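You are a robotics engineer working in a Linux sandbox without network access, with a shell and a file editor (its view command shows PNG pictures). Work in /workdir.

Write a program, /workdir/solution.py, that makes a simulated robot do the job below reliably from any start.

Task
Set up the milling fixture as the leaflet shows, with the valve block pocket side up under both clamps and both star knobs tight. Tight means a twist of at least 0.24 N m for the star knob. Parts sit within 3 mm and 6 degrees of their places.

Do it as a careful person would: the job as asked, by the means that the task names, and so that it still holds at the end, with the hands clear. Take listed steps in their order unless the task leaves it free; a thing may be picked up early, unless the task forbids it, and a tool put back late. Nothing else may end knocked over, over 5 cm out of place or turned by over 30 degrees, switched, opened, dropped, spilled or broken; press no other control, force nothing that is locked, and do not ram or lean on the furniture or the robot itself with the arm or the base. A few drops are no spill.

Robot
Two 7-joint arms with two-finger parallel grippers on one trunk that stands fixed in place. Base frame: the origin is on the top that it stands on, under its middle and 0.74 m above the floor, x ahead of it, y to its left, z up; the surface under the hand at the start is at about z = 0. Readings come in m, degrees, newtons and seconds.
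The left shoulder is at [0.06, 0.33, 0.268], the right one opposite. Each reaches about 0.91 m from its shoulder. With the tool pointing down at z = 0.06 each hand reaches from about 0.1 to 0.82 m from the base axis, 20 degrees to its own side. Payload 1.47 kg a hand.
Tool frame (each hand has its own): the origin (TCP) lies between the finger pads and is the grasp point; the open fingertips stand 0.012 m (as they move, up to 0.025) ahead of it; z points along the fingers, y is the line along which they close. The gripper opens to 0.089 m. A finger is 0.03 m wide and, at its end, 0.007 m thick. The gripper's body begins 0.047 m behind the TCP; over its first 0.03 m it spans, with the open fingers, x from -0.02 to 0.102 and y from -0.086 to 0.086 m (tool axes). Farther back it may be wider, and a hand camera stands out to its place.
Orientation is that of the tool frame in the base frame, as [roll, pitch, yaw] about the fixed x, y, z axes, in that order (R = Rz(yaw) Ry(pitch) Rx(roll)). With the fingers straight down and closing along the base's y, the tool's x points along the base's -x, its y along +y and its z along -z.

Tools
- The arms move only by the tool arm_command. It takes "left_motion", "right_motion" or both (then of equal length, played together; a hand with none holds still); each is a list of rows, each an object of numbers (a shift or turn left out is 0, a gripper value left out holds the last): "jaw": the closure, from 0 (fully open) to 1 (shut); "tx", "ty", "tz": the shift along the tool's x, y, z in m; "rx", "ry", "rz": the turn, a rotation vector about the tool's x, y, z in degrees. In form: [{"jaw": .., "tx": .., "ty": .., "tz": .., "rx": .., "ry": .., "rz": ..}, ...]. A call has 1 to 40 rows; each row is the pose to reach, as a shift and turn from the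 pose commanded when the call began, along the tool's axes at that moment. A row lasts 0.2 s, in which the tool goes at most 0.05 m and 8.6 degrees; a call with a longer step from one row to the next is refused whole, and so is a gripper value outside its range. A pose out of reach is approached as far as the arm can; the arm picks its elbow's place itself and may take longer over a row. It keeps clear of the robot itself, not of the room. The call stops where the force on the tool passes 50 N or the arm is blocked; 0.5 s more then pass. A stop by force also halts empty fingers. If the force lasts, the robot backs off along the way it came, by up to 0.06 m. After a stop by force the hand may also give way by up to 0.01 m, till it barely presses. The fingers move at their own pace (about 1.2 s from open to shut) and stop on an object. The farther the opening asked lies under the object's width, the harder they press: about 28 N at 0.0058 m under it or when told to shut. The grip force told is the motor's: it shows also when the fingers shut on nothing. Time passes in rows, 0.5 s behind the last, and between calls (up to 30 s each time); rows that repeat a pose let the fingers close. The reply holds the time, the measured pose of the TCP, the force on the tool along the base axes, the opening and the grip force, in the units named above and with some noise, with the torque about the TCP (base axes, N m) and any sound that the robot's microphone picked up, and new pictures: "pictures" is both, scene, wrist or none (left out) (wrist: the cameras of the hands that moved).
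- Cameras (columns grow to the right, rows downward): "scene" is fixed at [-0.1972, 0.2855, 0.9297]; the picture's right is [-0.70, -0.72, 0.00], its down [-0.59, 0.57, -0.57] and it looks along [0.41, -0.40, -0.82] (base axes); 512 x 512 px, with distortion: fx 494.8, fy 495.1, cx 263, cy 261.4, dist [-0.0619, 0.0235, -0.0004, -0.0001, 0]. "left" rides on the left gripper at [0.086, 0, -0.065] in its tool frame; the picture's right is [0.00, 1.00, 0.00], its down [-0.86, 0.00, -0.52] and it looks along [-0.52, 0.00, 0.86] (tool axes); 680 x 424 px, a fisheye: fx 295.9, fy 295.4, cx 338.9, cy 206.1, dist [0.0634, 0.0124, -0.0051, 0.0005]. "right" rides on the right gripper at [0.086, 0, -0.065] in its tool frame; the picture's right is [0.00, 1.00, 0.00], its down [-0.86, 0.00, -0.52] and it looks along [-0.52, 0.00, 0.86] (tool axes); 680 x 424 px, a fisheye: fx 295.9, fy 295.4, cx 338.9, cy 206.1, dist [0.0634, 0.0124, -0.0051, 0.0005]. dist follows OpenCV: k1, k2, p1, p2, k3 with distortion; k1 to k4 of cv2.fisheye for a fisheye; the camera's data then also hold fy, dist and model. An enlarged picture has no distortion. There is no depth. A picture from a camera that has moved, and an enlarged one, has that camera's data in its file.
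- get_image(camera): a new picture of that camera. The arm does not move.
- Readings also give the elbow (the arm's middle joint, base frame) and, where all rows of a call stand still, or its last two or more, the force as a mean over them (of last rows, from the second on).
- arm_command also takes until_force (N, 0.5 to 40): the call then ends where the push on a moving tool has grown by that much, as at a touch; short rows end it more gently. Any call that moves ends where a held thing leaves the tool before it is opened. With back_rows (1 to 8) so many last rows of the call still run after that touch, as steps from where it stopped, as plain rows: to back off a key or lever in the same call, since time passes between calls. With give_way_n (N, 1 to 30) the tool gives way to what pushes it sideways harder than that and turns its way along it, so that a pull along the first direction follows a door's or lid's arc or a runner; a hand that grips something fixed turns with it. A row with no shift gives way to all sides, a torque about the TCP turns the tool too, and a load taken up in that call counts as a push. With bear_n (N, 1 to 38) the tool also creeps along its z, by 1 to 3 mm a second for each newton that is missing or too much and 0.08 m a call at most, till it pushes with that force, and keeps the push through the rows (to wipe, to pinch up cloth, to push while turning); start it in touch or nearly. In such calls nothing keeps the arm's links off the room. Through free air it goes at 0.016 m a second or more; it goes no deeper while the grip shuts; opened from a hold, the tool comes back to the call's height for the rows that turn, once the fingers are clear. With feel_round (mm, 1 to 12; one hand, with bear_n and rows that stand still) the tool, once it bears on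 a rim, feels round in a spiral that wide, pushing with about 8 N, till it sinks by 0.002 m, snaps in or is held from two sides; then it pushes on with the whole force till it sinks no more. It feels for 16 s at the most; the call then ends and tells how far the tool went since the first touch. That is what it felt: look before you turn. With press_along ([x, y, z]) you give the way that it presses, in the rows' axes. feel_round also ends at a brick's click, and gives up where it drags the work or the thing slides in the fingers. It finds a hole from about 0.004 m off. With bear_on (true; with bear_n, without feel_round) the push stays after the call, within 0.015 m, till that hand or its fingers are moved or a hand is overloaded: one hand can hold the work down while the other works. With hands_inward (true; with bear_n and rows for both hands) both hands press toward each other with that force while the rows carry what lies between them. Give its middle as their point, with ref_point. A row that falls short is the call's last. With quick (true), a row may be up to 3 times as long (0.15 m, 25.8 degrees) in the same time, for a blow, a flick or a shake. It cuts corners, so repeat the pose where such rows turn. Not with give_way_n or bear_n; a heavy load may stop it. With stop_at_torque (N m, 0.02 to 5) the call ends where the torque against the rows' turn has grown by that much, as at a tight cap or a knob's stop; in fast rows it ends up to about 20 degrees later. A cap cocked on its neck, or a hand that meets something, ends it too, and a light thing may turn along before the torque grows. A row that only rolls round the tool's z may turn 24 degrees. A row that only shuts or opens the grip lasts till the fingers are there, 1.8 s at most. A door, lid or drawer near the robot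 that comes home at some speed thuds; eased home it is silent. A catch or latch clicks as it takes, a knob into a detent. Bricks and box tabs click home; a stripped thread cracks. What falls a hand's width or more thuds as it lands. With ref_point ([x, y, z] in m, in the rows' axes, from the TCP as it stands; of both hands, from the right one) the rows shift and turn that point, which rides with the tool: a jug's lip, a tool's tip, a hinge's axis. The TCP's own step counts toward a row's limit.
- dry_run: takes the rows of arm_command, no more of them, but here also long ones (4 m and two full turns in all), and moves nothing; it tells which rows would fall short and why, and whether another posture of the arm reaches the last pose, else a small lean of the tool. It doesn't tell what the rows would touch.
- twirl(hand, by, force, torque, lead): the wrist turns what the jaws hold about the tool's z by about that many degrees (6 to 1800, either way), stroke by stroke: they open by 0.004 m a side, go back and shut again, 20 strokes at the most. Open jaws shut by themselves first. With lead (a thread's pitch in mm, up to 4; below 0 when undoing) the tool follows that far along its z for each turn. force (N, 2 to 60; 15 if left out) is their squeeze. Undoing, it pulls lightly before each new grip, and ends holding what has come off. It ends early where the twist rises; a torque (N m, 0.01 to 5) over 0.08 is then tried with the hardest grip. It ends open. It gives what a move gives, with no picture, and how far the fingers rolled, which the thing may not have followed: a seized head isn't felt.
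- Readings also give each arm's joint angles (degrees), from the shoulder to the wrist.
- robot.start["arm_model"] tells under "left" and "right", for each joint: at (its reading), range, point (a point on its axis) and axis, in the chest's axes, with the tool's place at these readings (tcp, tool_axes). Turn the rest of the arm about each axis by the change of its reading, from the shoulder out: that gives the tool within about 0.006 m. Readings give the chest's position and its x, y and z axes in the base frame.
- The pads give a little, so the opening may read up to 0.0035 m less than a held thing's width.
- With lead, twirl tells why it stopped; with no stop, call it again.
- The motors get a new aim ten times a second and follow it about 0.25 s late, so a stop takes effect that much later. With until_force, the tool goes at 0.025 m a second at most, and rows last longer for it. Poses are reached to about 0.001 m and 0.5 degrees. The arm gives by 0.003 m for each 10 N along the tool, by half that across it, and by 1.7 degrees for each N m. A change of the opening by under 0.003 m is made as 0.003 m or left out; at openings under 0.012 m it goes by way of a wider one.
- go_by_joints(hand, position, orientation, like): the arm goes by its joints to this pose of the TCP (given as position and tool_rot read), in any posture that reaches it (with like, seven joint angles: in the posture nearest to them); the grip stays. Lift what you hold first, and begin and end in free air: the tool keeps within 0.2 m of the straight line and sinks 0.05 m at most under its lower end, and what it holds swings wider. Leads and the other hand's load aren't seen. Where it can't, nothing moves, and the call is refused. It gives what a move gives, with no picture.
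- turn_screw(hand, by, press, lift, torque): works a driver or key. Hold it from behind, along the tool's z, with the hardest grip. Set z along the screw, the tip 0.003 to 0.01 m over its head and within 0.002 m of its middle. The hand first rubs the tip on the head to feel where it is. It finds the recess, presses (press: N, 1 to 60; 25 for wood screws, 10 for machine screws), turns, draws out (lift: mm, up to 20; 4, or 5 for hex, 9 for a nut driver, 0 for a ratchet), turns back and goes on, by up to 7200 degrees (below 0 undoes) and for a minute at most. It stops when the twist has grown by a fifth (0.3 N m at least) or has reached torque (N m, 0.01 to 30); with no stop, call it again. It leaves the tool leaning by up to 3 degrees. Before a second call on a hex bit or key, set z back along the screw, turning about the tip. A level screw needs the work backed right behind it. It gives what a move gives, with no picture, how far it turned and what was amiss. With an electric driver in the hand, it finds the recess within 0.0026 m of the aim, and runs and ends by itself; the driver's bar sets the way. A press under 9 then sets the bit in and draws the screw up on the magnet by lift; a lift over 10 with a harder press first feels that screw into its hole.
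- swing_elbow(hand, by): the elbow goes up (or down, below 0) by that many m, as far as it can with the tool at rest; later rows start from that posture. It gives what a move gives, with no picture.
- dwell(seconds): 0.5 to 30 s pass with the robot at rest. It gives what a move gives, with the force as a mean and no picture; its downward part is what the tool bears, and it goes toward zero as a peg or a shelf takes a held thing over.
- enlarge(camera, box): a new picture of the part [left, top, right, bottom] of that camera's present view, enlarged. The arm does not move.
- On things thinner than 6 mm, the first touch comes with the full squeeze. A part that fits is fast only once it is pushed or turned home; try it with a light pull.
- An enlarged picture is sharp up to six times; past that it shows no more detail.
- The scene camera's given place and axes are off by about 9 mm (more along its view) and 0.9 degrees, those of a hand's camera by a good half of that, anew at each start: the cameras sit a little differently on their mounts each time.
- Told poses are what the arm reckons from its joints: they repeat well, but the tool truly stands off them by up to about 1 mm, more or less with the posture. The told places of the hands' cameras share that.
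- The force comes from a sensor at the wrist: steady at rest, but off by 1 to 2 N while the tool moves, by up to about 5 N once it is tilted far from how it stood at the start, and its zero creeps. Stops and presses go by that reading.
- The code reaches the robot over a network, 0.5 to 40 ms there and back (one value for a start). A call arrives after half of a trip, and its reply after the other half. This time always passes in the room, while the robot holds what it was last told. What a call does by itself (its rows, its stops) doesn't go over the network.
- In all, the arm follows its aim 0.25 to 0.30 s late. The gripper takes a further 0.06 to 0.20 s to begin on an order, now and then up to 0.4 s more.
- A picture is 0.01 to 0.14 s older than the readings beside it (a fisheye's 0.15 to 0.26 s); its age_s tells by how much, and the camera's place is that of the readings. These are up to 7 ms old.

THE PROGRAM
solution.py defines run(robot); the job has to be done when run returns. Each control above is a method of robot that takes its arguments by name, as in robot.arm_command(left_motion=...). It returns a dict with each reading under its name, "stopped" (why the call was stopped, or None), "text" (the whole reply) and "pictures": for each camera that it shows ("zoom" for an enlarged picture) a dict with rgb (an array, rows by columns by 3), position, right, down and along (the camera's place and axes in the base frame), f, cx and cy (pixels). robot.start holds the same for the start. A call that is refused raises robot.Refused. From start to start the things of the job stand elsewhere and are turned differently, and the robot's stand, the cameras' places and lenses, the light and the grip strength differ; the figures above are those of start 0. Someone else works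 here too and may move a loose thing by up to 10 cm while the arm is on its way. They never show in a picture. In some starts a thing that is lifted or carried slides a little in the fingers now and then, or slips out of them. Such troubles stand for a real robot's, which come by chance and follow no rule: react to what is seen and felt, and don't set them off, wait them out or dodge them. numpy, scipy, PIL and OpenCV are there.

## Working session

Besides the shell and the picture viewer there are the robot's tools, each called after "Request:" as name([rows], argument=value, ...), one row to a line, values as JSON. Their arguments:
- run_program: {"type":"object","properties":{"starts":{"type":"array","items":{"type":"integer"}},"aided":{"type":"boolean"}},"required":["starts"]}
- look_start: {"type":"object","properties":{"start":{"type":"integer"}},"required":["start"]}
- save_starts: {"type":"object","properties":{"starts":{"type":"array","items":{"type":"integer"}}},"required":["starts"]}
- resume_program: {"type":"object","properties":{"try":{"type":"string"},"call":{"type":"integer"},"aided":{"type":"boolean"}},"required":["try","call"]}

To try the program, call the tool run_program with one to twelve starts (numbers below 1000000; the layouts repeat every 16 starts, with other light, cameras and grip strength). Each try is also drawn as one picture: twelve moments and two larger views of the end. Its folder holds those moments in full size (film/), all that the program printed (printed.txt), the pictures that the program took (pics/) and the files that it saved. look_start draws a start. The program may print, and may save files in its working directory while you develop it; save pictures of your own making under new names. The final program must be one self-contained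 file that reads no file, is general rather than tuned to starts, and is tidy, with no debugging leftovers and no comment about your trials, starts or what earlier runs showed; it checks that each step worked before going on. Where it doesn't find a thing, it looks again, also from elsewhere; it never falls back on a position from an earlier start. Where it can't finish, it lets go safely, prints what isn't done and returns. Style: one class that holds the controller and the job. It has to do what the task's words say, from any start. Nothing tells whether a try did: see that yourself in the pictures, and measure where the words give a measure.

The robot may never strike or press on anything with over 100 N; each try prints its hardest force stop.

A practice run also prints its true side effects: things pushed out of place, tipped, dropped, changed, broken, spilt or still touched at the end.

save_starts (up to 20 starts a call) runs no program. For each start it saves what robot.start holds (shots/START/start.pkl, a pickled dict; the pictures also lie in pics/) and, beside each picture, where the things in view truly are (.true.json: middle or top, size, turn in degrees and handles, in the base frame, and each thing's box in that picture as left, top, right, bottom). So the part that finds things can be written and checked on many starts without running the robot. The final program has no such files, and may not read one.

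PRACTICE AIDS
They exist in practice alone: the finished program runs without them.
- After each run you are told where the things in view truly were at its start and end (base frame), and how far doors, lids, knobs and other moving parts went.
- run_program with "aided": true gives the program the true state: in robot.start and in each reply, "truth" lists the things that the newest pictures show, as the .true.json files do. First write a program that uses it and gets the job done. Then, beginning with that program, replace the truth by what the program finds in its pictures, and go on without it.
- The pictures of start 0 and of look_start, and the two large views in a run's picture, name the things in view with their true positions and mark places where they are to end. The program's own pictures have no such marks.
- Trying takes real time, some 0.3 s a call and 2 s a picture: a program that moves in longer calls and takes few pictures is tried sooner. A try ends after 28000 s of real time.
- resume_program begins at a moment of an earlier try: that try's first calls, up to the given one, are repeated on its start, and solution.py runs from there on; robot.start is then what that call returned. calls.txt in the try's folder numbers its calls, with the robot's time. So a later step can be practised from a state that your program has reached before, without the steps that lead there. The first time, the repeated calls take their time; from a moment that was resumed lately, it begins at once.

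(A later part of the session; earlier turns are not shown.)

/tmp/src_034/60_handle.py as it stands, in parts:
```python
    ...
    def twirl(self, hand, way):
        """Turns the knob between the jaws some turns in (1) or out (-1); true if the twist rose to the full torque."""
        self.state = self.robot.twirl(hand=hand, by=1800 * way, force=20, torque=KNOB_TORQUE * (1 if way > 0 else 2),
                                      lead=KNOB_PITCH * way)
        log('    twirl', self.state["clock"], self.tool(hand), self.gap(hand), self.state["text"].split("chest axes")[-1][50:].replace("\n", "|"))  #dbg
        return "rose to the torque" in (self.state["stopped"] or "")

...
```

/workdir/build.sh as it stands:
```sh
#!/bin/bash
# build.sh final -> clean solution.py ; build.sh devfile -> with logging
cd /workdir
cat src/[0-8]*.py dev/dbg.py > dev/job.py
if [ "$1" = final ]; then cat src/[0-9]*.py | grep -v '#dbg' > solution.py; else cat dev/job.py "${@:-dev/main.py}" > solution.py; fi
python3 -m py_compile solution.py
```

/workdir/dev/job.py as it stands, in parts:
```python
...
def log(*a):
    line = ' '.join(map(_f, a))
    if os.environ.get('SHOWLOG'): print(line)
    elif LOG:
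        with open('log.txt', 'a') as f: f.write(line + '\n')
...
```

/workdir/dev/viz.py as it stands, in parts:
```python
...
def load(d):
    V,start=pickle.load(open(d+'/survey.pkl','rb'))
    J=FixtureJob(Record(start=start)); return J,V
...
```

Request:
run_program(starts=[65,66,67,68,69,70,71,72,74,78,80,92])

```text
start 65: the program ran to its end; ended at 1341 s after 642 calls; force stops 0; side effects: none; picture: runs/034_start65/film.png
truly, at the start (base frame, m): rest button middle [0.421, -0.377, 0.013], turned 175.0 degrees; rest button middle [0.155, -0.341, 0.013], turned -136.0 degrees; rest button middle [0.375, -0.214, 0.013], turned -96.0 degrees; thick locating pin middle [0.214, -0.22, 0.023], turned -97.0 degrees; thin locating pin middle [0.275, -0.332, 0.029], turned -88.0 degrees; tooling ball middle [0.422, -0.208, 0.027], turned 38.0 degrees; valve block middle [0.422, 0.366, 0.012], turned 88.0 degrees; heel post middle [0.397, -0.445, 0.028], turned 2.0 degrees; strap clamp middle [0.163, 0.096, 0.006], turned -114.0 degrees; thick washer middle [0.331, -0.278, 0.032], turned -88.0 degrees; heel post middle [0.191, -0.476, 0.028], turned -95.0 degrees; strap clamp middle [0.403, 0.048, 0.006], turned 125.0 degrees; thick washer middle [0.333, -0.33, 0.032], turned -88.0 degrees; star knob middle [0.438, 0.224, 0.014], turned -160.0 degrees; star knob middle [0.196, 0.232, 0.014], turned -130.0 degrees; leaflet middle [0.558, -0.064, 0.133], turned -88.0 degrees
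truly, at the end (base frame, m): rest button middle [0.298, 0.004, 0.03], turned 125.0 degrees; rest button middle [0.28, -0.104, 0.029], turned -35.0 degrees; rest button middle [0.262, 0.004, 0.03], turned 157.0 degrees; thick locating pin middle [0.268, -0.026, 0.039], turned -108.0 degrees; thin locating pin middle [0.268, -0.076, 0.039], turned -82.0 degrees; tooling ball middle [0.336, -0.05, 0.044], turned 171.0 degrees; valve block middle [0.28, -0.05, 0.054], turned -90.0 degrees; heel post middle [0.28, 0.066, 0.045], turned 112.0 degrees; strap clamp middle [0.28, -0.139, 0.072], turned -90.0 degrees; thick washer middle [0.28, 0.034, 0.081], turned -70.0 degrees; heel post middle [0.28, -0.166, 0.045], turned -85.0 degrees; strap clamp middle [0.28, 0.04, 0.072], turned 90.0 degrees; thick washer middle [0.28, -0.134, 0.081], turned -80.0 degrees; star knob middle [0.28, -0.134, 0.098], turned 150.0 degrees; star knob middle [0.28, 0.034, 0.098], turned -147.0 degrees
The fixture is set up and both knobs are tight.

start 66: the program ran to its end; ended at 1487 s after 797 calls; force stops 0; side effects: none; picture: runs/034_start66/film.png
truly, at the start (base frame, m): rest button middle [0.455, 0.02, 0.013], turned -155.0 degrees; rest button middle [0.155, -0.345, 0.013], turned 146.0 degrees; rest button middle [0.397, -0.335, 0.013], turned -7.0 degrees; thick locating pin middle [0.133, -0.16, 0.023], turned 112.0 degrees; thin locating pin middle [0.295, -0.214, 0.029], turned -90.0 degrees; tooling ball middle [0.224, -0.113, 0.027], turned -109.0 degrees; valve block middle [0.233, 0.263, 0.012], turned 87.0 degrees; heel post middle [0.185, 0.002, 0.028], turned 54.0 degrees; strap clamp middle [0.463, 0.336, 0.006], turned 59.0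 degrees; thick washer middle [0.353, -0.162, 0.032], turned -90.0 degrees; heel post middle [0.41, -0.069, 0.028], turned -59.0 degrees; strap clamp middle [0.393, 0.22, 0.006], turned 159.0 degrees; thick washer middle [0.353, -0.214, 0.032], turned -90.0 degrees; star knob middle [0.385, 0.405, 0.014], turned 39.0 degrees; star knob middle [0.379, 0.058, 0.014], turned -177.0 degrees; leaflet middle [0.589, 0.036, 0.133], turned -92.0 degrees
truly, at the end (base frame, m): rest button middle [0.262, 0.104, 0.03], turned 116.0 degrees; rest button middle [0.28, -0.004, 0.029], turned -114.0 degrees; rest button middle [0.298, 0.104, 0.03], turned -49.0 degrees; thick locating pin middle [0.268, 0.074, 0.039], turned 82.0 degrees; thin locating pin middle [0.268, 0.024, 0.039], turned -80.0 degrees; tooling ball middle [0.336, 0.05, 0.044], turned -18.0 degrees; valve block middle [0.28, 0.05, 0.054], turned -90.0 degrees; heel post middle [0.28, 0.166, 0.045], turned 125.0 degrees; strap clamp middle [0.28, -0.04, 0.072], turned -90.0 degrees; thick washer middle [0.28, 0.133, 0.081], turned -103.0 degrees; heel post middle [0.28, -0.066, 0.045], turned -100.0 degrees; strap clamp middle [0.28, 0.14, 0.072], turned 90.0 degrees; thick washer middle [0.28, -0.034, 0.081], turned -90.0 degrees; star knob middle [0.28, -0.034, 0.098], turned -77.0 degrees; star knob middle [0.28, 0.134, 0.098], turned 148.0 degrees
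The fixture is set up and both knobs are tight.

start 67: the program ran to its end; ended at 1450 s after 691 calls; force stops 0; side effects: none; picture: runs/034_start67/film.png
truly, at the start (base frame, m): rest button middle [0.265, 0.149, 0.013], turned -143.0 degrees; rest button middle [0.094, -0.007, 0.013], turned 123.0 degrees; rest button middle [0.336, 0.27, 0.013], turned 160.0 degrees; thick locating pin middle [0.415, -0.055, 0.023], turned -165.0 degrees; thin locating pin middle [0.313, 0.042, 0.029], turned -87.0 degrees; tooling ball middle [0.167, 0.141, 0.027], turned -178.0 degrees; valve block middle [0.05, 0.513, 0.012], turned -82.0 degrees; heel post middle [0.219, 0.063, 0.028], turned -87.0 degrees; strap clamp middle [0.162, 0.718, 0.006], turned -68.0 degrees; thick washer middle [0.368, 0.097, 0.032], turned -87.0 degrees; heel post middle [0.217, -0.113, 0.028], turned 174.0 degrees; strap clamp middle [0.344, 0.494, 0.006], turned -21.0 degrees; thick washer middle [0.371, 0.045, 0.032], turned -87.0 degrees; star knob middle [0.334, 0.4, 0.014], turned 130.0 degrees; star knob middle [0.376, 0.624, 0.014], turned 62.0 degrees; fixture parts holder middle [0.314, 0.016, 0.017], turned -87.0 degrees
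truly, at the end (base frame, m): rest button middle [0.248, 0.354, 0.029], turned 87.0 degrees; rest button middle [0.23, 0.246, 0.029], turned -167.0 degrees; rest button middle [0.212, 0.354, 0.03], turned 160.0 degrees; thick locating pin middle [0.218, 0.324, 0.039], turned -135.0 degrees; thin locating pin middle [0.218, 0.274, 0.039], turned 171.0 degrees; tooling ball middle [0.286, 0.3, 0.044], turned 101.0 degrees; valve block middle [0.23, 0.3, 0.054], turned -90.0 degrees; heel post middle [0.23, 0.416, 0.045], turned 29.0 degrees; strap clamp middle [0.23, 0.21, 0.072], turned -90.0 degrees; thick washer middle [0.23, 0.383, 0.081], turned 0.0 degrees; heel post middle [0.23, 0.184, 0.045], turned 173.0 degrees; strap clamp middle [0.23, 0.39, 0.072], turned 90.0 degrees; thick washer middle [0.23, 0.216, 0.081], turned -70.0 degrees; star knob middle [0.23, 0.384, 0.098], turned 119.0 degrees; star knob middle [0.23, 0.216, 0.098], turned -72.0 degrees
The fixture is set up and both knobs are tight.

start 68: the program ran to its end; ended at 1412 s after 720 calls; force stops 0; side effects: none; picture: runs/034_start68/film.png
truly, at the start (base frame, m): rest button middle [0.378, -0.23, 0.013], turned -10.0 degrees; rest button middle [0.433, -0.518, 0.013], turned -74.0 degrees; rest button middle [0.089, -0.453, 0.013], turned 151.0 degrees; thick locating pin middle [0.061, -0.531, 0.006], turned -82.0 degrees; thin locating pin middle [0.173, -0.532, 0.029], turned -97.0 degrees; tooling ball middle [0.255, -0.64, 0.027], turned -75.0 degrees; valve block middle [0.158, 0.043, 0.012], turned -175.0 degrees; heel post middle [0.066, -0.624, 0.028], turned 121.0 degrees; strap clamp middle [0.239, -0.039, 0.006], turned 18.0 degrees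; thick washer middle [0.238, -0.488, 0.032], turned -97.0 degrees; heel post middle [0.175, -0.324, 0.028], turned 95.0 degrees; strap clamp middle [0.249, 0.151, 0.006], turned -85.0 degrees; thick washer middle [0.231, -0.54, 0.032], turned -97.0 degrees; star knob middle [0.353, 0.019, 0.014], turned -145.0 degrees; star knob middle [0.38, -0.283, 0.014], turned -98.0 degrees; fixture parts holder middle [0.17, -0.558, 0.017], turned -97.0 degrees
truly, at the end (base frame, m): rest button middle [0.262, -0.196, 0.03], turned 49.0 degrees; rest button middle [0.298, -0.196, 0.03], turned -15.0 degrees; rest button middle [0.28, -0.304, 0.029], turned -166.0 degrees; thin locating pin middle [0.268, -0.276, 0.039], turned 10.0 degrees; tooling ball middle [0.336, -0.25, 0.044], turned -65.0 degrees; valve block middle [0.28, -0.25, 0.054], turned -90.0 degrees; heel post middle [0.28, -0.366, 0.045], turned -139.0 degrees; strap clamp middle [0.28, -0.16, 0.072], turned 90.0 degrees; thick washer middle [0.28, -0.166, 0.081], turned -10.0 degrees; heel post middle [0.28, -0.134, 0.045], turned -165.0 degrees; strap clamp middle [0.28, -0.34, 0.072], turned -90.0 degrees; thick washer middle [0.279, -0.334, 0.081], turned -50.0 degrees; star knob middle [0.28, -0.334, 0.098], turned -154.0 degrees; star knob middle [0.28, -0.166, 0.098], turned -28.0 degrees
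The fixture is set up and both knobs are tight.

start 69: the program ran to its end; ended at 1329 s after 636 calls; force stops 0; side effects: none; picture: runs/034_start69/film.png
truly, at the start (base frame, m): rest button middle [0.268, -0.28, 0.013], turned 156.0 degrees; rest button middle [0.179, 0.21, 0.013], turned 17.0 degrees; rest button middle [0.208, -0.274, 0.013], turned -140.0 degrees; thick locating pin middle [0.123, -0.039, 0.023], turned 100.0 degrees; thin locating pin middle [0.295, -0.114, 0.029], turned -90.0 degrees; tooling ball middle [0.149, 0.044, 0.027], turned -25.0 degrees; valve block middle [0.178, 0.526, 0.012], turned 34.0 degrees; heel post middle [0.171, 0.118, 0.028], turned 69.0 degrees; strap clamp middle [0.374, 0.332, 0.006], turned -168.0 degrees; thick washer middle [0.353, -0.062, 0.032], turned -90.0 degrees; heel post middle [0.396, -0.023, 0.028], turned -90.0 degrees; strap clamp middle [0.266, 0.345, 0.006], turned -46.0 degrees; thick washer middle [0.353, -0.114, 0.032], turned -90.0 degrees; star knob middle [0.531, 0.466, 0.014], turned -69.0 degrees; star knob middle [0.409, 0.209, 0.014], turned 149.0 degrees; leaflet middle [0.609, 0.116, 0.133], turned -92.0 degrees
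truly, at the end (base frame, m): rest button middle [0.298, 0.204, 0.029], turned 155.0 degrees; rest button middle [0.262, 0.204, 0.03], turned -112.0 degrees; rest button middle [0.28, 0.096, 0.029], turned 80.0 degrees; thick locating pin middle [0.268, 0.174, 0.039], turned 108.0 degrees; thin locating pin middle [0.268, 0.124, 0.039], turned -112.0 degrees; tooling ball middle [0.336, 0.15, 0.044], turned 61.0 degrees; valve block middle [0.28, 0.15, 0.054], turned -90.0 degrees; heel post middle [0.28, 0.266, 0.045], turned 128.0 degrees; strap clamp middle [0.28, 0.06, 0.072], turned -90.0 degrees; thick washer middle [0.28, 0.233, 0.081], turned -60.0 degrees; heel post middle [0.28, 0.034, 0.045], turned -39.0 degrees; strap clamp middle [0.28, 0.24, 0.072], turned 90.0 degrees; thick washer middle [0.28, 0.066, 0.081], turned -80.0 degrees; star knob middle [0.28, 0.066, 0.098], turned 172.0 degrees; star knob middle [0.28, 0.234, 0.098], turned 172.0 degrees
The fixture is set up and both knobs are tight.

start 70: the program ran to its end; ended at 1339 s after 668 calls; force stops 0; side effects: none; picture: runs/034_start70/film.png
truly, at the start (base frame, m): rest button middle [0.165, -0.155, 0.013], turned 161.0 degrees; rest button middle [0.379, -0.457, 0.013], turned 3.0 degrees; rest button middle [0.175, -0.282, 0.013], turned -47.0 degrees; thick locating pin middle [0.406, 0.018, 0.023], turned -164.0 degrees; thin locating pin middle [0.381, -0.315, 0.029], turned -100.0 degrees; tooling ball middle [0.277, -0.373, 0.027], turned 90.0 degrees; valve block middle [0.116, 0.171, 0.012], turned 118.0 degrees; heel post middle [0.146, -0.208, 0.028], turned -164.0 degrees; strap clamp middle [0.296, 0.401, 0.006], turned -3.0 degrees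; thick washer middle [0.448, -0.274, 0.032], turned -100.0 degrees; heel post middle [0.366, -0.188, 0.028], turned 32.0 degrees; strap clamp middle [0.397, -0.074, 0.006], turned 70.0 degrees; thick washer middle [0.439, -0.325, 0.032], turned -100.0 degrees; star knob middle [0.32, 0.114, 0.014], turned -81.0 degrees; star knob middle [0.353, 0.23, 0.014], turned -168.0 degrees; leaflet middle [0.574, 0.048, 0.133], turned -87.0 degrees
truly, at the end (base frame, m): rest button middle [0.262, 0.004, 0.03], turned -73.0 degrees; rest button middle [0.28, -0.104, 0.029], turned -169.0 degrees; rest button middle [0.298, 0.004, 0.03], turned -146.0 degrees; thick locating pin middle [0.268, -0.026, 0.039], turned -132.0 degrees; thin locating pin middle [0.268, -0.076, 0.039], turned 12.0 degrees; tooling ball middle [0.336, -0.05, 0.044], turned 101.0 degrees; valve block middle [0.28, -0.05, 0.054], turned -90.0 degrees; heel post middle [0.28, -0.166, 0.045], turned 77.0 degrees; strap clamp middle [0.28, -0.14, 0.072], turned -90.0 degrees; thick washer middle [0.28, 0.033, 0.081], turned -49.0 degrees; heel post middle [0.28, 0.066, 0.045], turned 134.0 degrees; strap clamp middle [0.28, 0.04, 0.072], turned 90.0 degrees; thick washer middle [0.28, -0.134, 0.081], turned -60.0 degrees; star knob middle [0.28, 0.034, 0.098], turned -136.0 degrees; star knob middle [0.28, -0.134, 0.098], turned 143.0 degrees
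The fixture is set up and both knobs are tight.

start 71: the program ran to its end; ended at 1473 s after 733 calls; force stops 0; side effects: none; picture: runs/034_start71/film.png
truly, at the start (base frame, m): rest button middle [0.466, -0.346, 0.013], turned -46.0 degrees; rest button middle [0.186, -0.623, 0.013], turned 85.0 degrees; rest button middle [0.171, -0.325, 0.013], turned 179.0 degrees; thick locating pin middle [0.113, -0.568, 0.023], turned -118.0 degrees; thin locating pin middle [0.318, -0.495, 0.029], turned -81.0 degrees; tooling ball middle [0.362, -0.683, 0.027], turned 18.0 degrees; valve block middle [0.144, -0.007, 0.012], turned -41.0 degrees; heel post middle [0.136, -0.469, 0.028], turned 119.0 degrees; strap clamp middle [0.361, 0.187, 0.006], turned -22.0 degrees; thick washer middle [0.367, -0.435, 0.032], turned -81.0 degrees; heel post middle [0.326, -0.667, 0.01], turned -7.0 degrees; strap clamp middle [0.149, -0.242, 0.006], turned 93.0 degrees; thick washer middle [0.375, -0.486, 0.032], turned -81.0 degrees; star knob middle [0.305, -0.089, 0.014], turned -131.0 degrees; star knob middle [0.158, -0.16, 0.014], turned 94.0 degrees; leaflet middle [0.595, -0.301, 0.133], turned -89.0 degrees
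truly, at the end (base frame, m): rest button middle [0.262, -0.196, 0.03], turned -86.0 degrees; rest button middle [0.28, -0.304, 0.029], turned -146.0 degrees; rest button middle [0.298, -0.196, 0.03], turned -68.0 degrees; thick locating pin middle [0.268, -0.226, 0.039], turned -69.0 degrees; thin locating pin middle [0.268, -0.276, 0.039], turned -25.0 degrees; tooling ball middle [0.336, -0.25, 0.044], turned 64.0 degrees; valve block middle [0.28, -0.25, 0.054], turned -90.0 degrees; heel post middle [0.28, -0.134, 0.045], turned -100.0 degrees; strap clamp middle [0.28, -0.34, 0.072], turned -90.0 degrees; thick washer middle [0.28, -0.166, 0.081], turned -20.0 degrees; heel post middle [0.28, -0.366, 0.045], turned 165.0 degrees; strap clamp middle [0.28, -0.16, 0.072], turned 90.0 degrees; thick washer middle [0.28, -0.334, 0.081], turned -50.0 degrees; star knob middle [0.28, -0.166, 0.098], turned -141.0 degrees; star knob middle [0.28, -0.334, 0.098], turned 50.0 degrees
The fixture is set up and both knobs are tight.

start 72: the program ran to its end; ended at 1169 s after 572 calls; force stops 0; side effects: none; picture: runs/034_start72/film.png
truly, at the start (base frame, m): rest button middle [0.455, -0.308, 0.013], turned 39.0 degrees; rest button middle [0.413, -0.367, 0.013], turned -160.0 degrees; rest button middle [0.181, -0.409, 0.013], turned -72.0 degrees; thick locating pin middle [0.405, -0.162, 0.023], turned 5.0 degrees; thin locating pin middle [0.295, -0.314, 0.029], turned -90.0 degrees; tooling ball middle [0.417, -0.288, 0.027], turned 17.0 degrees; valve block middle [0.166, 0.182, 0.012], turned 179.0 degrees; heel post middle [0.459, -0.117, 0.028], turned 90.0 degrees; strap clamp middle [0.414, 0.236, 0.006], turned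 91.0 degrees; thick washer middle [0.353, -0.262, 0.032], turned -90.0 degrees; heel post middle [0.431, -0.225, 0.028], turned -138.0 degrees; strap clamp middle [0.325, 0.169, 0.006], turned 14.0 degrees; thick washer middle [0.353, -0.314, 0.032], turned -90.0 degrees; star knob middle [0.429, 0.039, 0.014], turned 23.0 degrees; star knob middle [0.237, 0.319, 0.014], turned 117.0 degrees; leaflet middle [0.598, 0.008, 0.133], turned -86.0 degrees
truly, at the end (base frame, m): rest button middle [0.262, 0.004, 0.03], turned 130.0 degrees; rest button middle [0.298, 0.004, 0.029], turned -170.0 degrees; rest button middle [0.28, -0.104, 0.029], turned 50.0 degrees; thick locating pin middle [0.268, -0.026, 0.039], turned 15.0 degrees; thin locating pin middle [0.268, -0.076, 0.039], turned -77.0 degrees; tooling ball middle [0.336, -0.05, 0.044], turned 10.0 degrees; valve block middle [0.28, -0.05, 0.054], turned -90.0 degrees; heel post middle [0.28, 0.066, 0.045], turned 120.0 degrees; strap clamp middle [0.28, -0.14, 0.072], turned -90.0 degrees; thick washer middle [0.28, 0.034, 0.081], turned -80.0 degrees; heel post middle [0.28, -0.166, 0.045], turned -147.0 degrees; strap clamp middle [0.28, 0.04, 0.072], turned 90.0 degrees; thick washer middle [0.28, -0.133, 0.081], turned -81.0 degrees; star knob middle [0.28, 0.034, 0.098], turned -9.0 degrees; star knob middle [0.28, -0.134, 0.098], turned -165.0 degrees
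The fixture is set up and both knobs are tight.

start 74: the program ran to its end; ended at 1199 s after 579 calls; force stops 0; side effects: none; picture: runs/034_start74/film.png
truly, at the start (base frame, m): rest button middle [0.427, 0.211, 0.013], turned -21.0 degrees; rest button middle [0.163, 0.151, 0.013], turned 62.0 degrees; rest button middle [0.155, 0.1, 0.013], turned 10.0 degrees; thick locating pin middle [0.466, 0.223, 0.023], turned -80.0 degrees; thin locating pin middle [0.212, -0.03, 0.029], turned -90.0 degrees; tooling ball middle [0.446, -0.024, 0.027], turned -67.0 degrees; valve block middle [0.145, 0.533, 0.012], turned 45.0 degrees; heel post middle [0.4, 0.067, 0.028], turned 106.0 degrees; strap clamp middle [0.386, 0.501, 0.006], turned 16.0 degrees; thick washer middle [0.27, 0.022, 0.032], turned -90.0 degrees; heel post middle [0.221, -0.208, 0.028], turned -97.0 degrees; strap clamp middle [0.396, 0.598, 0.006], turned -72.0 degrees; thick washer middle [0.27, -0.03, 0.032], turned -90.0 degrees; star knob middle [0.424, 0.326, 0.014], turned -10.0 degrees; star knob middle [0.178, 0.331, 0.014], turned -103.0 degrees; leaflet middle [0.597, 0.182, 0.133], turned -91.0 degrees
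truly, at the end (base frame, m): rest button middle [0.298, 0.304, 0.029], turned 38.0 degrees; rest button middle [0.262, 0.304, 0.03], turned 55.0 degrees; rest button middle [0.28, 0.196, 0.029], turned 20.0 degrees; thick locating pin middle [0.268, 0.274, 0.039], turned -159.0 degrees; thin locating pin middle [0.268, 0.224, 0.039], turned -99.0 degrees; tooling ball middle [0.336, 0.25, 0.044], turned -27.0 degrees; valve block middle [0.28, 0.25, 0.054], turned -90.0 degrees; heel post middle [0.28, 0.366, 0.045], turned 77.0 degrees; strap clamp middle [0.28, 0.34, 0.072], turned 90.0 degrees; thick washer middle [0.28, 0.334, 0.081], turned 170.0 degrees; heel post middle [0.28, 0.134, 0.045], turned -137.0 degrees; strap clamp middle [0.28, 0.16, 0.072], turned -90.0 degrees; thick washer middle [0.28, 0.166, 0.081], turned -80.0 degrees; star knob middle [0.28, 0.334, 0.098], turned -17.0 degrees; star knob middle [0.28, 0.166, 0.098], turned -177.0 degrees
The fixture is set up and both knobs are tight.

start 78: the program ran to its end; ended at 1483 s after 717 calls; force stops 0; side effects: none; picture: runs/034_start78/film.png
truly, at the start (base frame, m): rest button middle [0.297, -0.01, 0.008], turned -179.0 degrees; rest button middle [0.157, -0.17, 0.013], turned -164.0 degrees; rest button middle [0.194, -0.068, 0.013], turned 115.0 degrees; thick locating pin middle [0.392, -0.01, 0.023], turned 15.0 degrees; thin locating pin middle [0.295, -0.114, 0.029], turned -90.0 degrees; tooling ball middle [0.4, 0.03, 0.027], turned -141.0 degrees; valve block middle [0.206, 0.402, 0.012], turned 166.0 degrees; heel post middle [0.221, -0.271, 0.01], turned 175.0 degrees; strap clamp middle [0.552, 0.503, 0.006], turned 145.0 degrees;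 thick washer middle [0.353, -0.062, 0.032], turned -90.0 degrees; heel post middle [0.401, -0.086, 0.028], turned 2.0 degrees; strap clamp middle [0.376, 0.233, 0.006], turned -84.0 degrees; thick washer middle [0.353, -0.114, 0.032], turned -90.0 degrees; star knob middle [0.063, 0.161, 0.014], turned 87.0 degrees; star knob middle [0.359, 0.372, 0.014], turned 96.0 degrees; leaflet middle [0.539, 0.211, 0.133], turned -86.0 degrees
truly, at the end (base frame, m): rest button middle [0.28, 0.096, 0.029], turned 73.0 degrees; rest button middle [0.298, 0.204, 0.029], turned 176.0 degrees; rest button middle [0.262, 0.204, 0.03], turned 155.0 degrees; thick locating pin middle [0.268, 0.174, 0.039], turned 15.0 degrees; thin locating pin middle [0.268, 0.124, 0.039], turned -18.0 degrees; tooling ball middle [0.336, 0.15, 0.044], turned 159.0 degrees; valve block middle [0.281, 0.15, 0.054], turned -90.0 degrees; heel post middle [0.28, 0.034, 0.045], turned 5.0 degrees; strap clamp middle [0.28, 0.06, 0.072], turned -90.0 degrees; thick washer middle [0.28, 0.234, 0.081], turned -60.0 degrees; heel post middle [0.28, 0.266, 0.045], turned 92.0 degrees; strap clamp middle [0.28, 0.24, 0.072], turned 90.0 degrees; thick washer middle [0.28, 0.066, 0.081], turned -80.0 degrees; star knob middle [0.28, 0.066, 0.098], turned 101.0 degrees; star knob middle [0.28, 0.234, 0.098], turned 79.0 degrees
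The fixture is set up and both knobs are tight.

start 80: the program ran to its end; ended at 1333 s after 637 calls; force stops 0; side effects: none; picture: runs/034_start80/film.png
truly, at the start (base frame, m): rest button middle [0.334, -0.189, 0.013], turned 49.0 degrees; rest button middle [0.107, -0.552, 0.013], turned 30.0 degrees; rest button middle [0.407, -0.529, 0.013], turned -77.0 degrees; thick locating pin middle [0.124, -0.093, 0.023], turned -91.0 degrees; thin locating pin middle [0.336, -0.391, 0.029], turned -89.0 degrees; tooling ball middle [0.131, -0.21, 0.027], turned 47.0 degrees; valve block middle [0.196, 0.205, 0.012], turned -41.0 degrees; heel post middle [0.464, -0.465, 0.01], turned -105.0 degrees; strap clamp middle [0.344, 0.045, 0.006], turned -136.0 degrees; thick washer middle [0.394, -0.338, 0.032], turned -89.0 degrees; heel post middle [0.143, -0.401, 0.028], turned -108.0 degrees; strap clamp middle [0.36, 0.168, 0.006], turned 47.0 degrees; thick washer middle [0.394, -0.39, 0.032], turned -89.0 degrees; star knob middle [0.328, -0.055, 0.014], turned 31.0 degrees; star knob middle [0.161, 0.059, 0.014], turned -13.0 degrees; fixture parts holder middle [0.336, -0.417, 0.017], turned -89.0 degrees
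truly, at the end (base frame, m): rest button middle [0.212, -0.096, 0.03], turned -71.0 degrees; rest button middle [0.23, -0.204, 0.029], turned -160.0 degrees; rest button middle [0.248, -0.096, 0.029], turned -18.0 degrees; thick locating pin middle [0.218, -0.126, 0.039], turned -61.0 degrees; thin locating pin middle [0.218, -0.176, 0.039], turned -30.0 degrees; tooling ball middle [0.286, -0.15, 0.044], turned 27.0 degrees; valve block middle [0.23, -0.15, 0.054], turned -90.0 degrees; heel post middle [0.23, -0.266, 0.045], turned 72.0 degrees; strap clamp middle [0.23, -0.06, 0.072], turned 90.0 degrees; thick washer middle [0.23, -0.067, 0.081], turned 0.0 degrees; heel post middle [0.23, -0.034, 0.045], turned 11.0 degrees; strap clamp middle [0.23, -0.24, 0.072], turned -90.0 degrees; thick washer middle [0.23, -0.234, 0.081], turned -50.0 degrees; star knob middle [0.23, -0.066, 0.098], turned -88.0 degrees; star knob middle [0.23, -0.234, 0.098], turned -30.0 degrees
The fixture is set up and both knobs are tight.

start 92: the program ran to its end; ended at 1468 s after 688 calls; force stops 0; side effects: none; picture: runs/034_start92/film.png
truly, at the start (base frame, m): rest button middle [0.247, -0.578, 0.013], turned 8.0 degrees; rest button middle [0.406, -0.416, 0.013], turned -6.0 degrees; rest button middle [0.17, -0.302, 0.013], turned 30.0 degrees; thick locating pin middle [0.124, -0.461, 0.023], turned -48.0 degrees; thin locating pin middle [0.293, -0.393, 0.029], turned -95.0 degrees; tooling ball middle [0.347, -0.561, 0.027], turned 152.0 degrees; valve block middle [0.075, 0.149, 0.012], turned 90.0 degrees; heel post middle [0.325, -0.308, 0.01], turned 87.0 degrees; strap clamp middle [0.418, -0.097, 0.006], turned -23.0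 degrees; thick washer middle [0.355, -0.346, 0.032], turned -95.0 degrees; heel post middle [0.402, -0.545, 0.01], turned 56.0 degrees; strap clamp middle [0.126, 0.014, 0.006], turned 40.0 degrees; thick washer middle [0.351, -0.397, 0.032], turned -95.0 degrees; star knob middle [0.591, 0.075, 0.014], turned -9.0 degrees; star knob middle [0.31, 0.091, 0.014], turned -89.0 degrees
truly, at the end (base frame, m): rest button middle [0.298, -0.096, 0.03], turned 28.0 degrees; rest button middle [0.28, -0.204, 0.029], turned 46.0 degrees; rest button middle [0.262, -0.096, 0.03], turned -41.0 degrees; thick locating pin middle [0.268, -0.126, 0.039], turned -18.0 degrees; thin locating pin middle [0.268, -0.176, 0.039], turned -49.0 degrees; tooling ball middle [0.336, -0.15, 0.044], turned -168.0 degrees; valve block middle [0.28, -0.15, 0.054], turned -90.0 degrees; heel post middle [0.28, -0.266, 0.045], turned -126.0 degrees; strap clamp middle [0.28, -0.06, 0.072], turned 90.0 degrees; thick washer middle [0.28, -0.066, 0.081], turned -40.0 degrees; heel post middle [0.28, -0.034, 0.045], turned 15.0 degrees; strap clamp middle [0.28, -0.239, 0.072], turned -90.0 degrees; thick washer middle [0.28, -0.234, 0.081], turned -60.0 degrees; star knob middle [0.28, -0.234, 0.098], turned 151.0 degrees; star knob middle [0.28, -0.066, 0.098], turned -146.0 degrees
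The fixture is set up and both knobs are tight.
```

View /workdir/runs/034_start68/film.png

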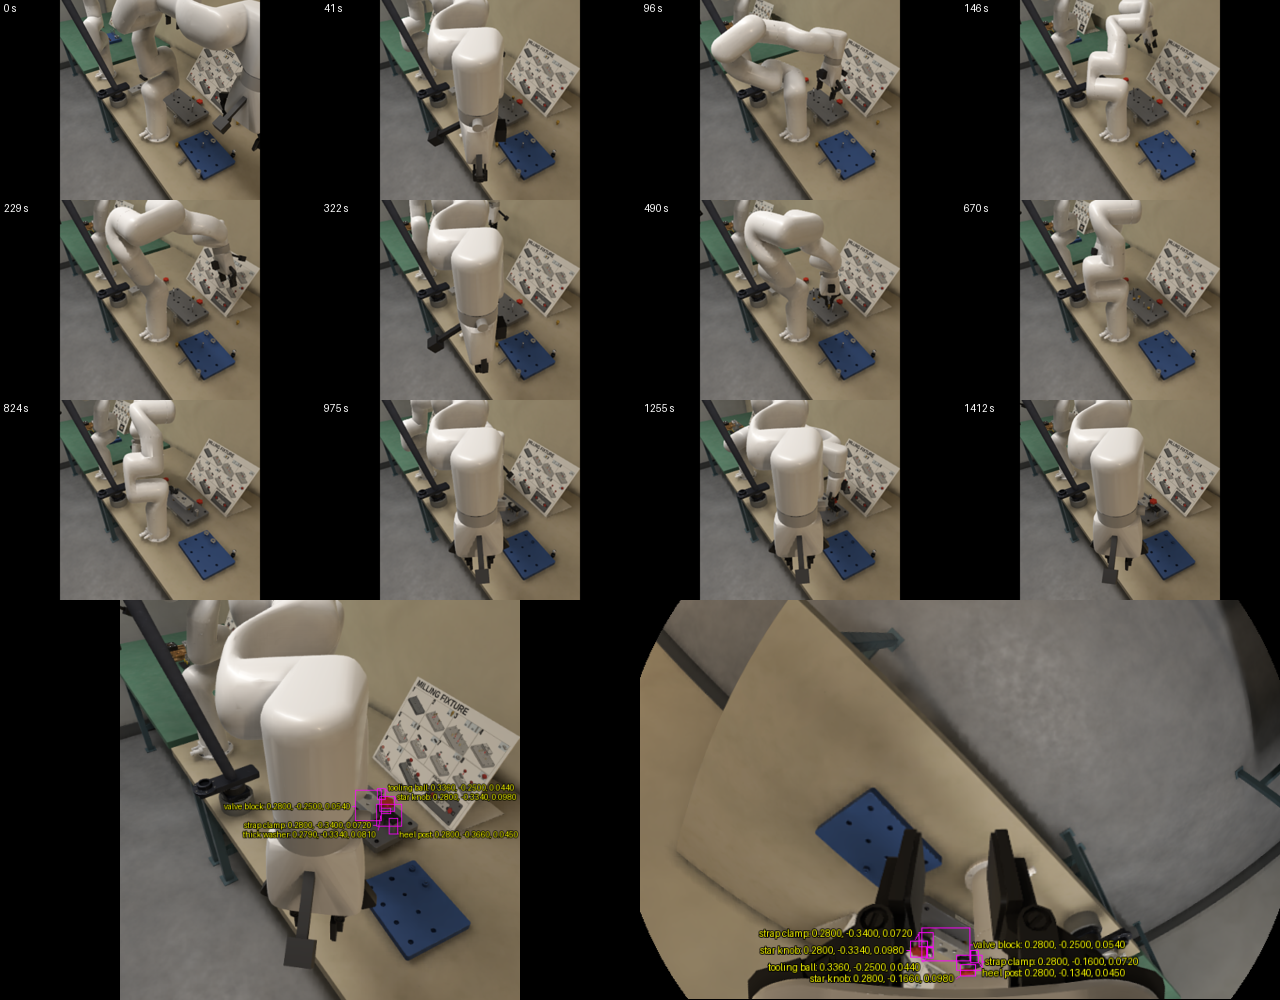

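```bash
cd /workdir/runs; ls 034_start68 034_start68/film; ls 034_start68/pics | tail -8; tail -32 034_start68/calls.txt | cut -c1-260; for d in 034_start*; do echo $d $(grep -c twirl $d/calls.txt); done
```

```text
034_start68:
calls.txt
film
film.png
pics
printed.txt
solution.py

034_start68/film:
00_0s.png
01_41s.png
02_96s.png
03_146s.png
04_229s.png
05_322s.png
06_490s.png
07_670s.png
08_824s.png
09_975s.png
10_1255s.png
11_1412s.png
753_zoom.json
753_zoom.png
766_zoom.json
766_zoom.png
773_zoom.json
773_zoom.png
777_zoom.json
777_zoom.png
689 1370.6 s go_by_joints
690 1373.6 s go_by_joints
691 1375.6 s arm_command
692 1376.6 s dwell
693 1376.6 s enlarge
694 1377.5 s arm_command
695 1378.3 s arm_command
696 1380.7 s arm_command
697 1381.4 s arm_command
698 1382.2 s arm_command
699 1383.5 s arm_command
700 1384.7 s arm_command
701 1386.4 s arm_command
702 1388.4 s go_by_joints
703 1389.6 s go_by_joints
704 1390.5 s arm_command
705 1391.6 s dwell
706 1391.6 s enlarge
707 1393.5 s arm_command
708 1394.2 s arm_command
709 1397.4 s arm_command
710 1398.4 s dwell
711 1399.5 s dwell
712 1399.5 s enlarge
713 1401.3 s arm_command
714 1403.1 s arm_command
715 1404.1 s dwell
716 1404.1 s enlarge
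717 1405.8 s arm_command
718 1407.1 s arm_command
719 1410.1 s go_by_joints
720 1412.1 s go_by_joints
034_start65 6
034_start66 6
034_start67 6
034_start68 6
034_start69 6
034_start70 6
034_start71 13
034_start72 6
034_start74 6
034_start78 6
034_start80 6
034_start92 6
```

```bash
cd /workdir/runs; python3 - <<'EOF'
import glob,cv2,numpy as np
fs=sorted(glob.glob('034_start68/pics/*_zoom.png'),key=lambda f:int(f.split('/')[-1].split('_')[0]))[-12:]
ims=[cv2.putText(cv2.resize(cv2.imread(f),(400,400)),f.split('/')[-1],(5,20),0,0.6,(0,255,255),2) for f in fs]
cv2.imwrite('/workdir/tmp/v68.png',np.vstack([np.hstack(ims[k:k+4]) for k in (0,4,8)]))
EOF
grep -n -B3 -A3 twirl 034_start71/calls.txt | cut -c1-200 | tr '\n' '|' | cut -c1-4000; grep -hv -E "^[0-9]+ [0-9.]+ s [a-z_]+$" 034_start*/calls.txt | head
```

```text
586-586 893.7 s arm_command|587-587 894.7 s dwell|588-588 911.9 s arm_command|589:589 980.0 s twirl|590-590 981.0 s dwell|591-591 981.0 s enlarge|592-592 984.1 s arm_command|593-593 984.8 s arm_command|594:594 986.6 s twirl|595-595 987.6 s dwell|596-596 987.6 s enlarge|597-597 990.6 s arm_command|598-598 991.6 s arm_command|599:599 1007.5 s twirl|600-600 1008.6 s dwell|601-601 1008.6 s enlarge|602-602 1011.3 s arm_command|603-603 1012.2 s arm_command|604:604 1014.3 s twirl|605-605 1015.3 s dwell|606-606 1015.3 s enlarge|607-607 1018.0 s arm_command|608-608 1018.9 s arm_command|609:609 1020.9 s twirl|610-610 1021.9 s dwell|611-611 1022.0 s enlarge|612-612 1024.6 s arm_command|613-613 1025.5 s arm_command|614:614 1046.1 s twirl|615-615 1047.2 s dwell|616-616 1047.2 s enlarge|617-617 1050.8 s arm_command|618-618 1051.7 s arm_command|619:619 1053.7 s twirl|620-620 1054.7 s dwell|621-621 1054.7 s enlarge|622-622 1058.0 s arm_command|623-623 1059.0 s arm_command|624:624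 1061.0 s twirl|625-625 1062.0 s dwell|626-626 1062.0 s enlarge|627-627 1064.9 s arm_command|--|647-647 1093.7 s arm_command|648-648 1094.7 s dwell|649-649 1095.4 s arm_command|650:650 1162.9 s twirl|651-651 1163.9 s dwell|652-652 1164.0 s enlarge|653-653 1166.8 s arm_command|654:654 1189.2 s twirl|655-655 1190.2 s dwell|656-656 1190.2 s enlarge|657-657 1193.1 s arm_command|--|679-679 1221.4 s arm_command|680-680 1222.4 s dwell|681-681 1239.5 s arm_command|682:682 1307.2 s twirl|683-683 1308.2 s dwell|684-684 1308.2 s enlarge|685-685 1310.8 s arm_command|686-686 1311.5 s arm_command|687:687 1375.1 s twirl|688-688 1376.1 s dwell|689-689 1376.1 s enlarge|690-690 1378.7 s arm_command|691-691 1379.5 s arm_command|692:692 1414.8 s twirl|693-693 1415.8 s dwell|694-694 1415.8 s enlarge|695-695 1419.0 s arm_command|
```

View /workdir/tmp/v68.png

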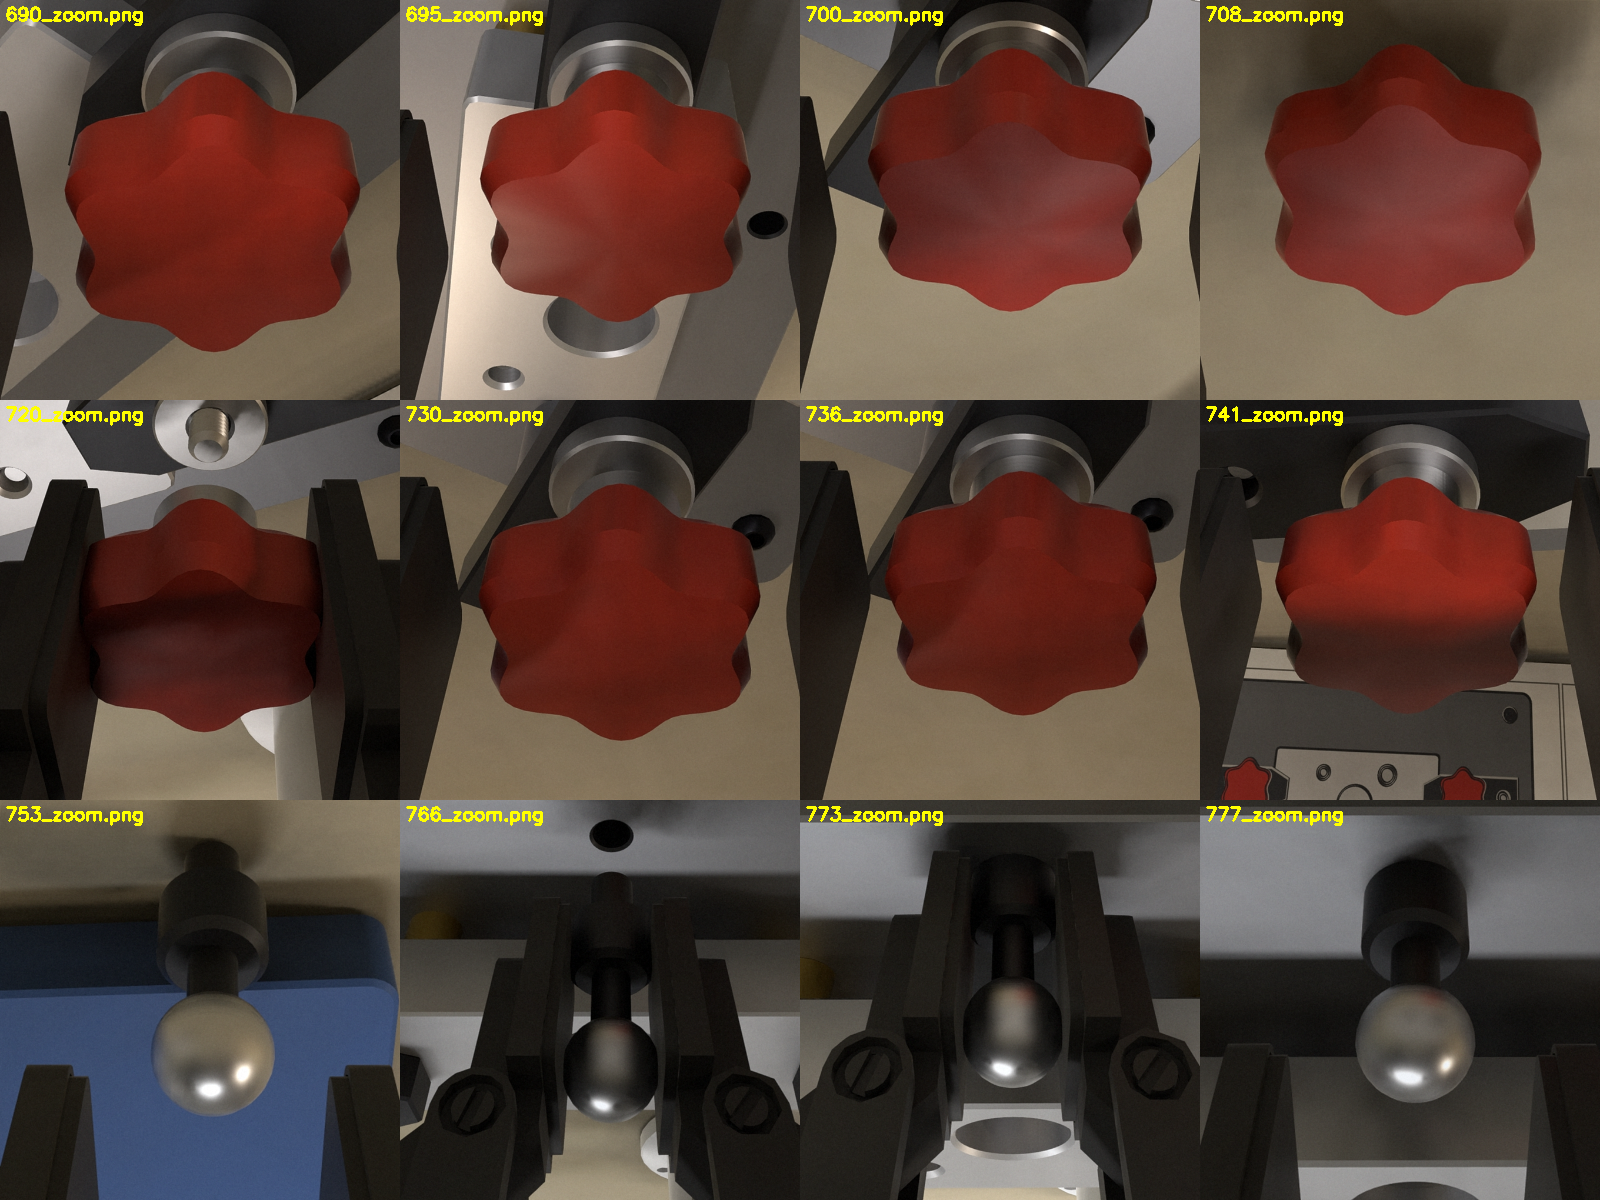

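```bash
cd /workdir/runs; python3 - <<'EOF'
import glob,cv2,numpy as np,json
fs=sorted(glob.glob('034_start68/pics/*_zoom.png'),key=lambda f:int(f.split('/')[-1].split('_')[0]))
keep=[]
for f in fs:
    d=json.load(open(f[:-4]+'.json')); p=np.array(d['position']); a=np.array(d['along']); hit=p+a*(0.05-p[2])/a[2]
    if np.hypot(hit[0]-0.275,hit[1]+0.245)<0.045 and p[2]<0.25: keep.append(f)
print(len(fs),keep)
keep=keep[-16:-4] if len(keep)>=16 else keep[:12]
ims=[cv2.putText(cv2.resize(cv2.imread(f),(360,360)),f.split('/')[-1],(5,20),0,0.6,(0,255,255),2) for f in keep]
ims+=[np.zeros_like(ims[0])]*(12-len(ims))
cv2.imwrite('/workdir/tmp/v68b.png',np.vstack([np.hstack(ims[k:k+4]) for k in (0,4,8)]))
EOF
cd /workdir; ./build.sh; grep -c "log(" solution.py
```

```text
114 ['034_start68/pics/196_zoom.png', '034_start68/pics/203_zoom.png', '034_start68/pics/207_zoom.png', '034_start68/pics/335_zoom.png', '034_start68/pics/342_zoom.png', '034_start68/pics/346_zoom.png', '034_start68/pics/403_zoom.png', '034_start68/pics/406_zoom.png', '034_start68/pics/412_zoom.png', '034_start68/pics/416_zoom.png', '034_start68/pics/442_zoom.png', '034_start68/pics/448_zoom.png', '034_start68/pics/452_zoom.png', '034_start68/pics/471_zoom.png', '034_start68/pics/477_zoom.png', '034_start68/pics/481_zoom.png']
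38
```

View /workdir/tmp/v68b.png

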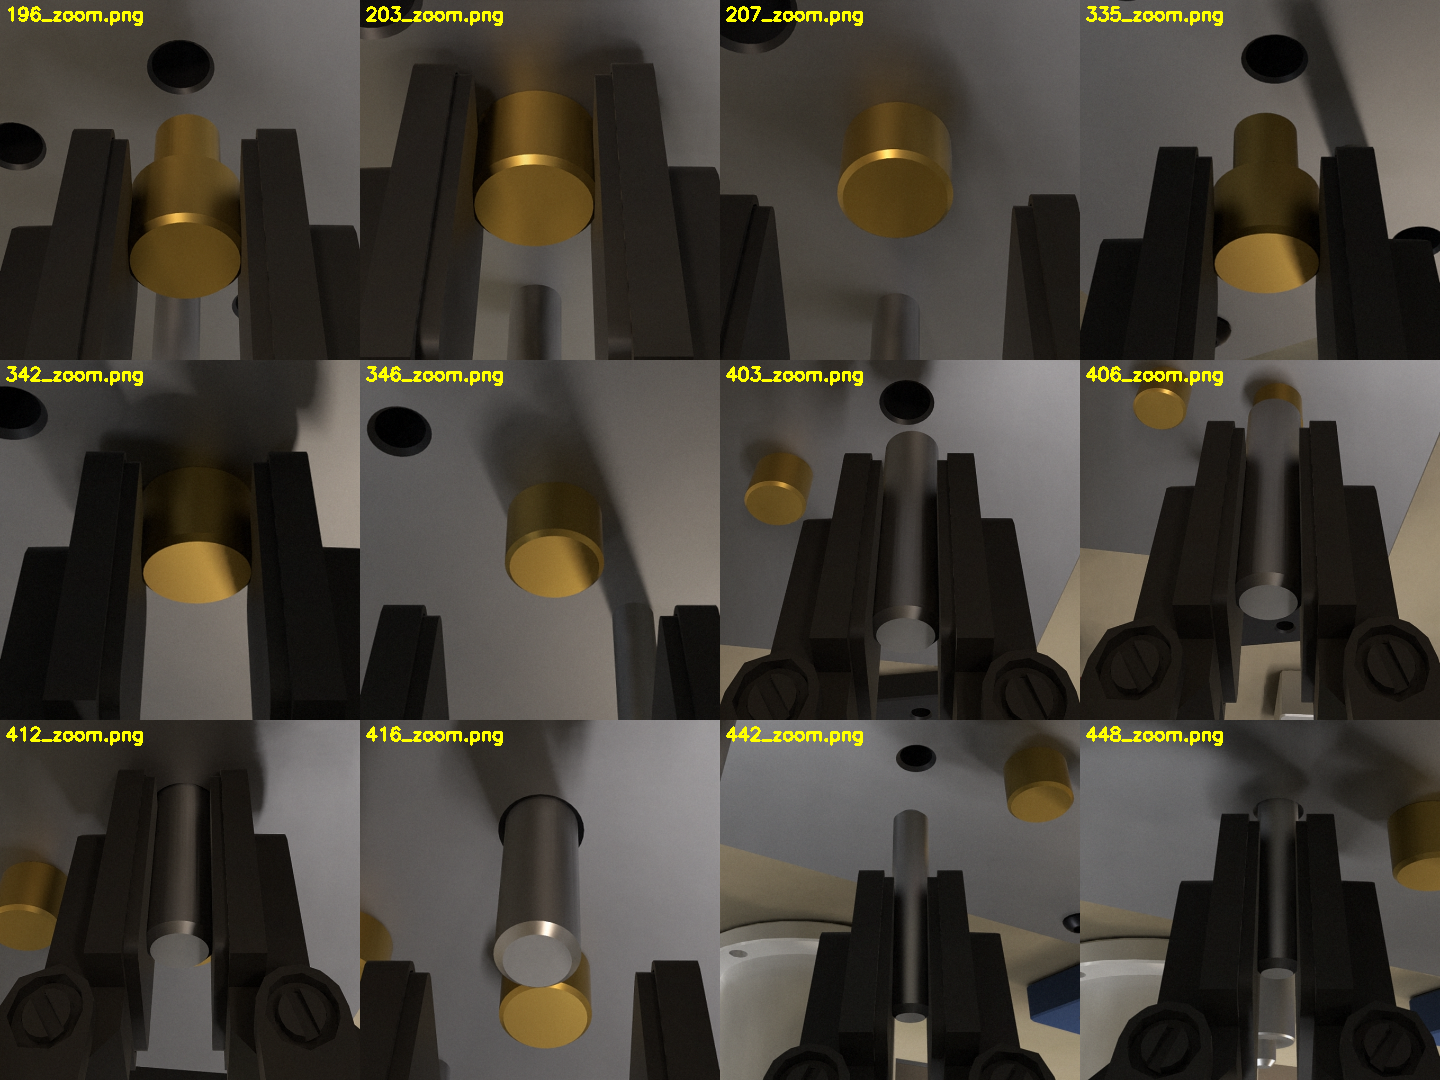

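```bash
cd /workdir; cat > solution.py <<'EOF'
def run(robot):
    s = robot.start
    hand = min(("left", "right"), key=lambda h: s[h + "_position"][2])
    print(hand, [(k, s[k]) for k in s if k.startswith(hand + "_")])
    for _ in range(3):
        r = robot.twirl(hand=hand, by=1800, force=20, torque=0.4, lead=1.25)
        print(r["stopped"], "||", r["text"].split("chest axes")[-1][50:], [(k, r[k]) for k in r if k.startswith(hand + "_")])
EOF
python3 -m py_compile solution.py; sed -n 575,600p runs/034_start71/calls.txt | tr '\n' '|'
```

```text
575 880.1 s arm_command|576 881.5 s arm_command|577 882.2 s arm_command|578 882.9 s arm_command|579 884.3 s arm_command|580 885.4 s arm_command|581 887.7 s arm_command|582 888.7 s dwell|583 888.7 s enlarge|584 890.8 s arm_command|585 891.6 s arm_command|586 893.7 s arm_command|587 894.7 s dwell|588 911.9 s arm_command|589 980.0 s twirl|590 981.0 s dwell|591 981.0 s enlarge|592 984.1 s arm_command|593 984.8 s arm_command|594 986.6 s twirl|595 987.6 s dwell|596 987.6 s enlarge|597 990.6 s arm_command|598 991.6 s arm_command|599 1007.5 s twirl|600 1008.6 s dwell|
```

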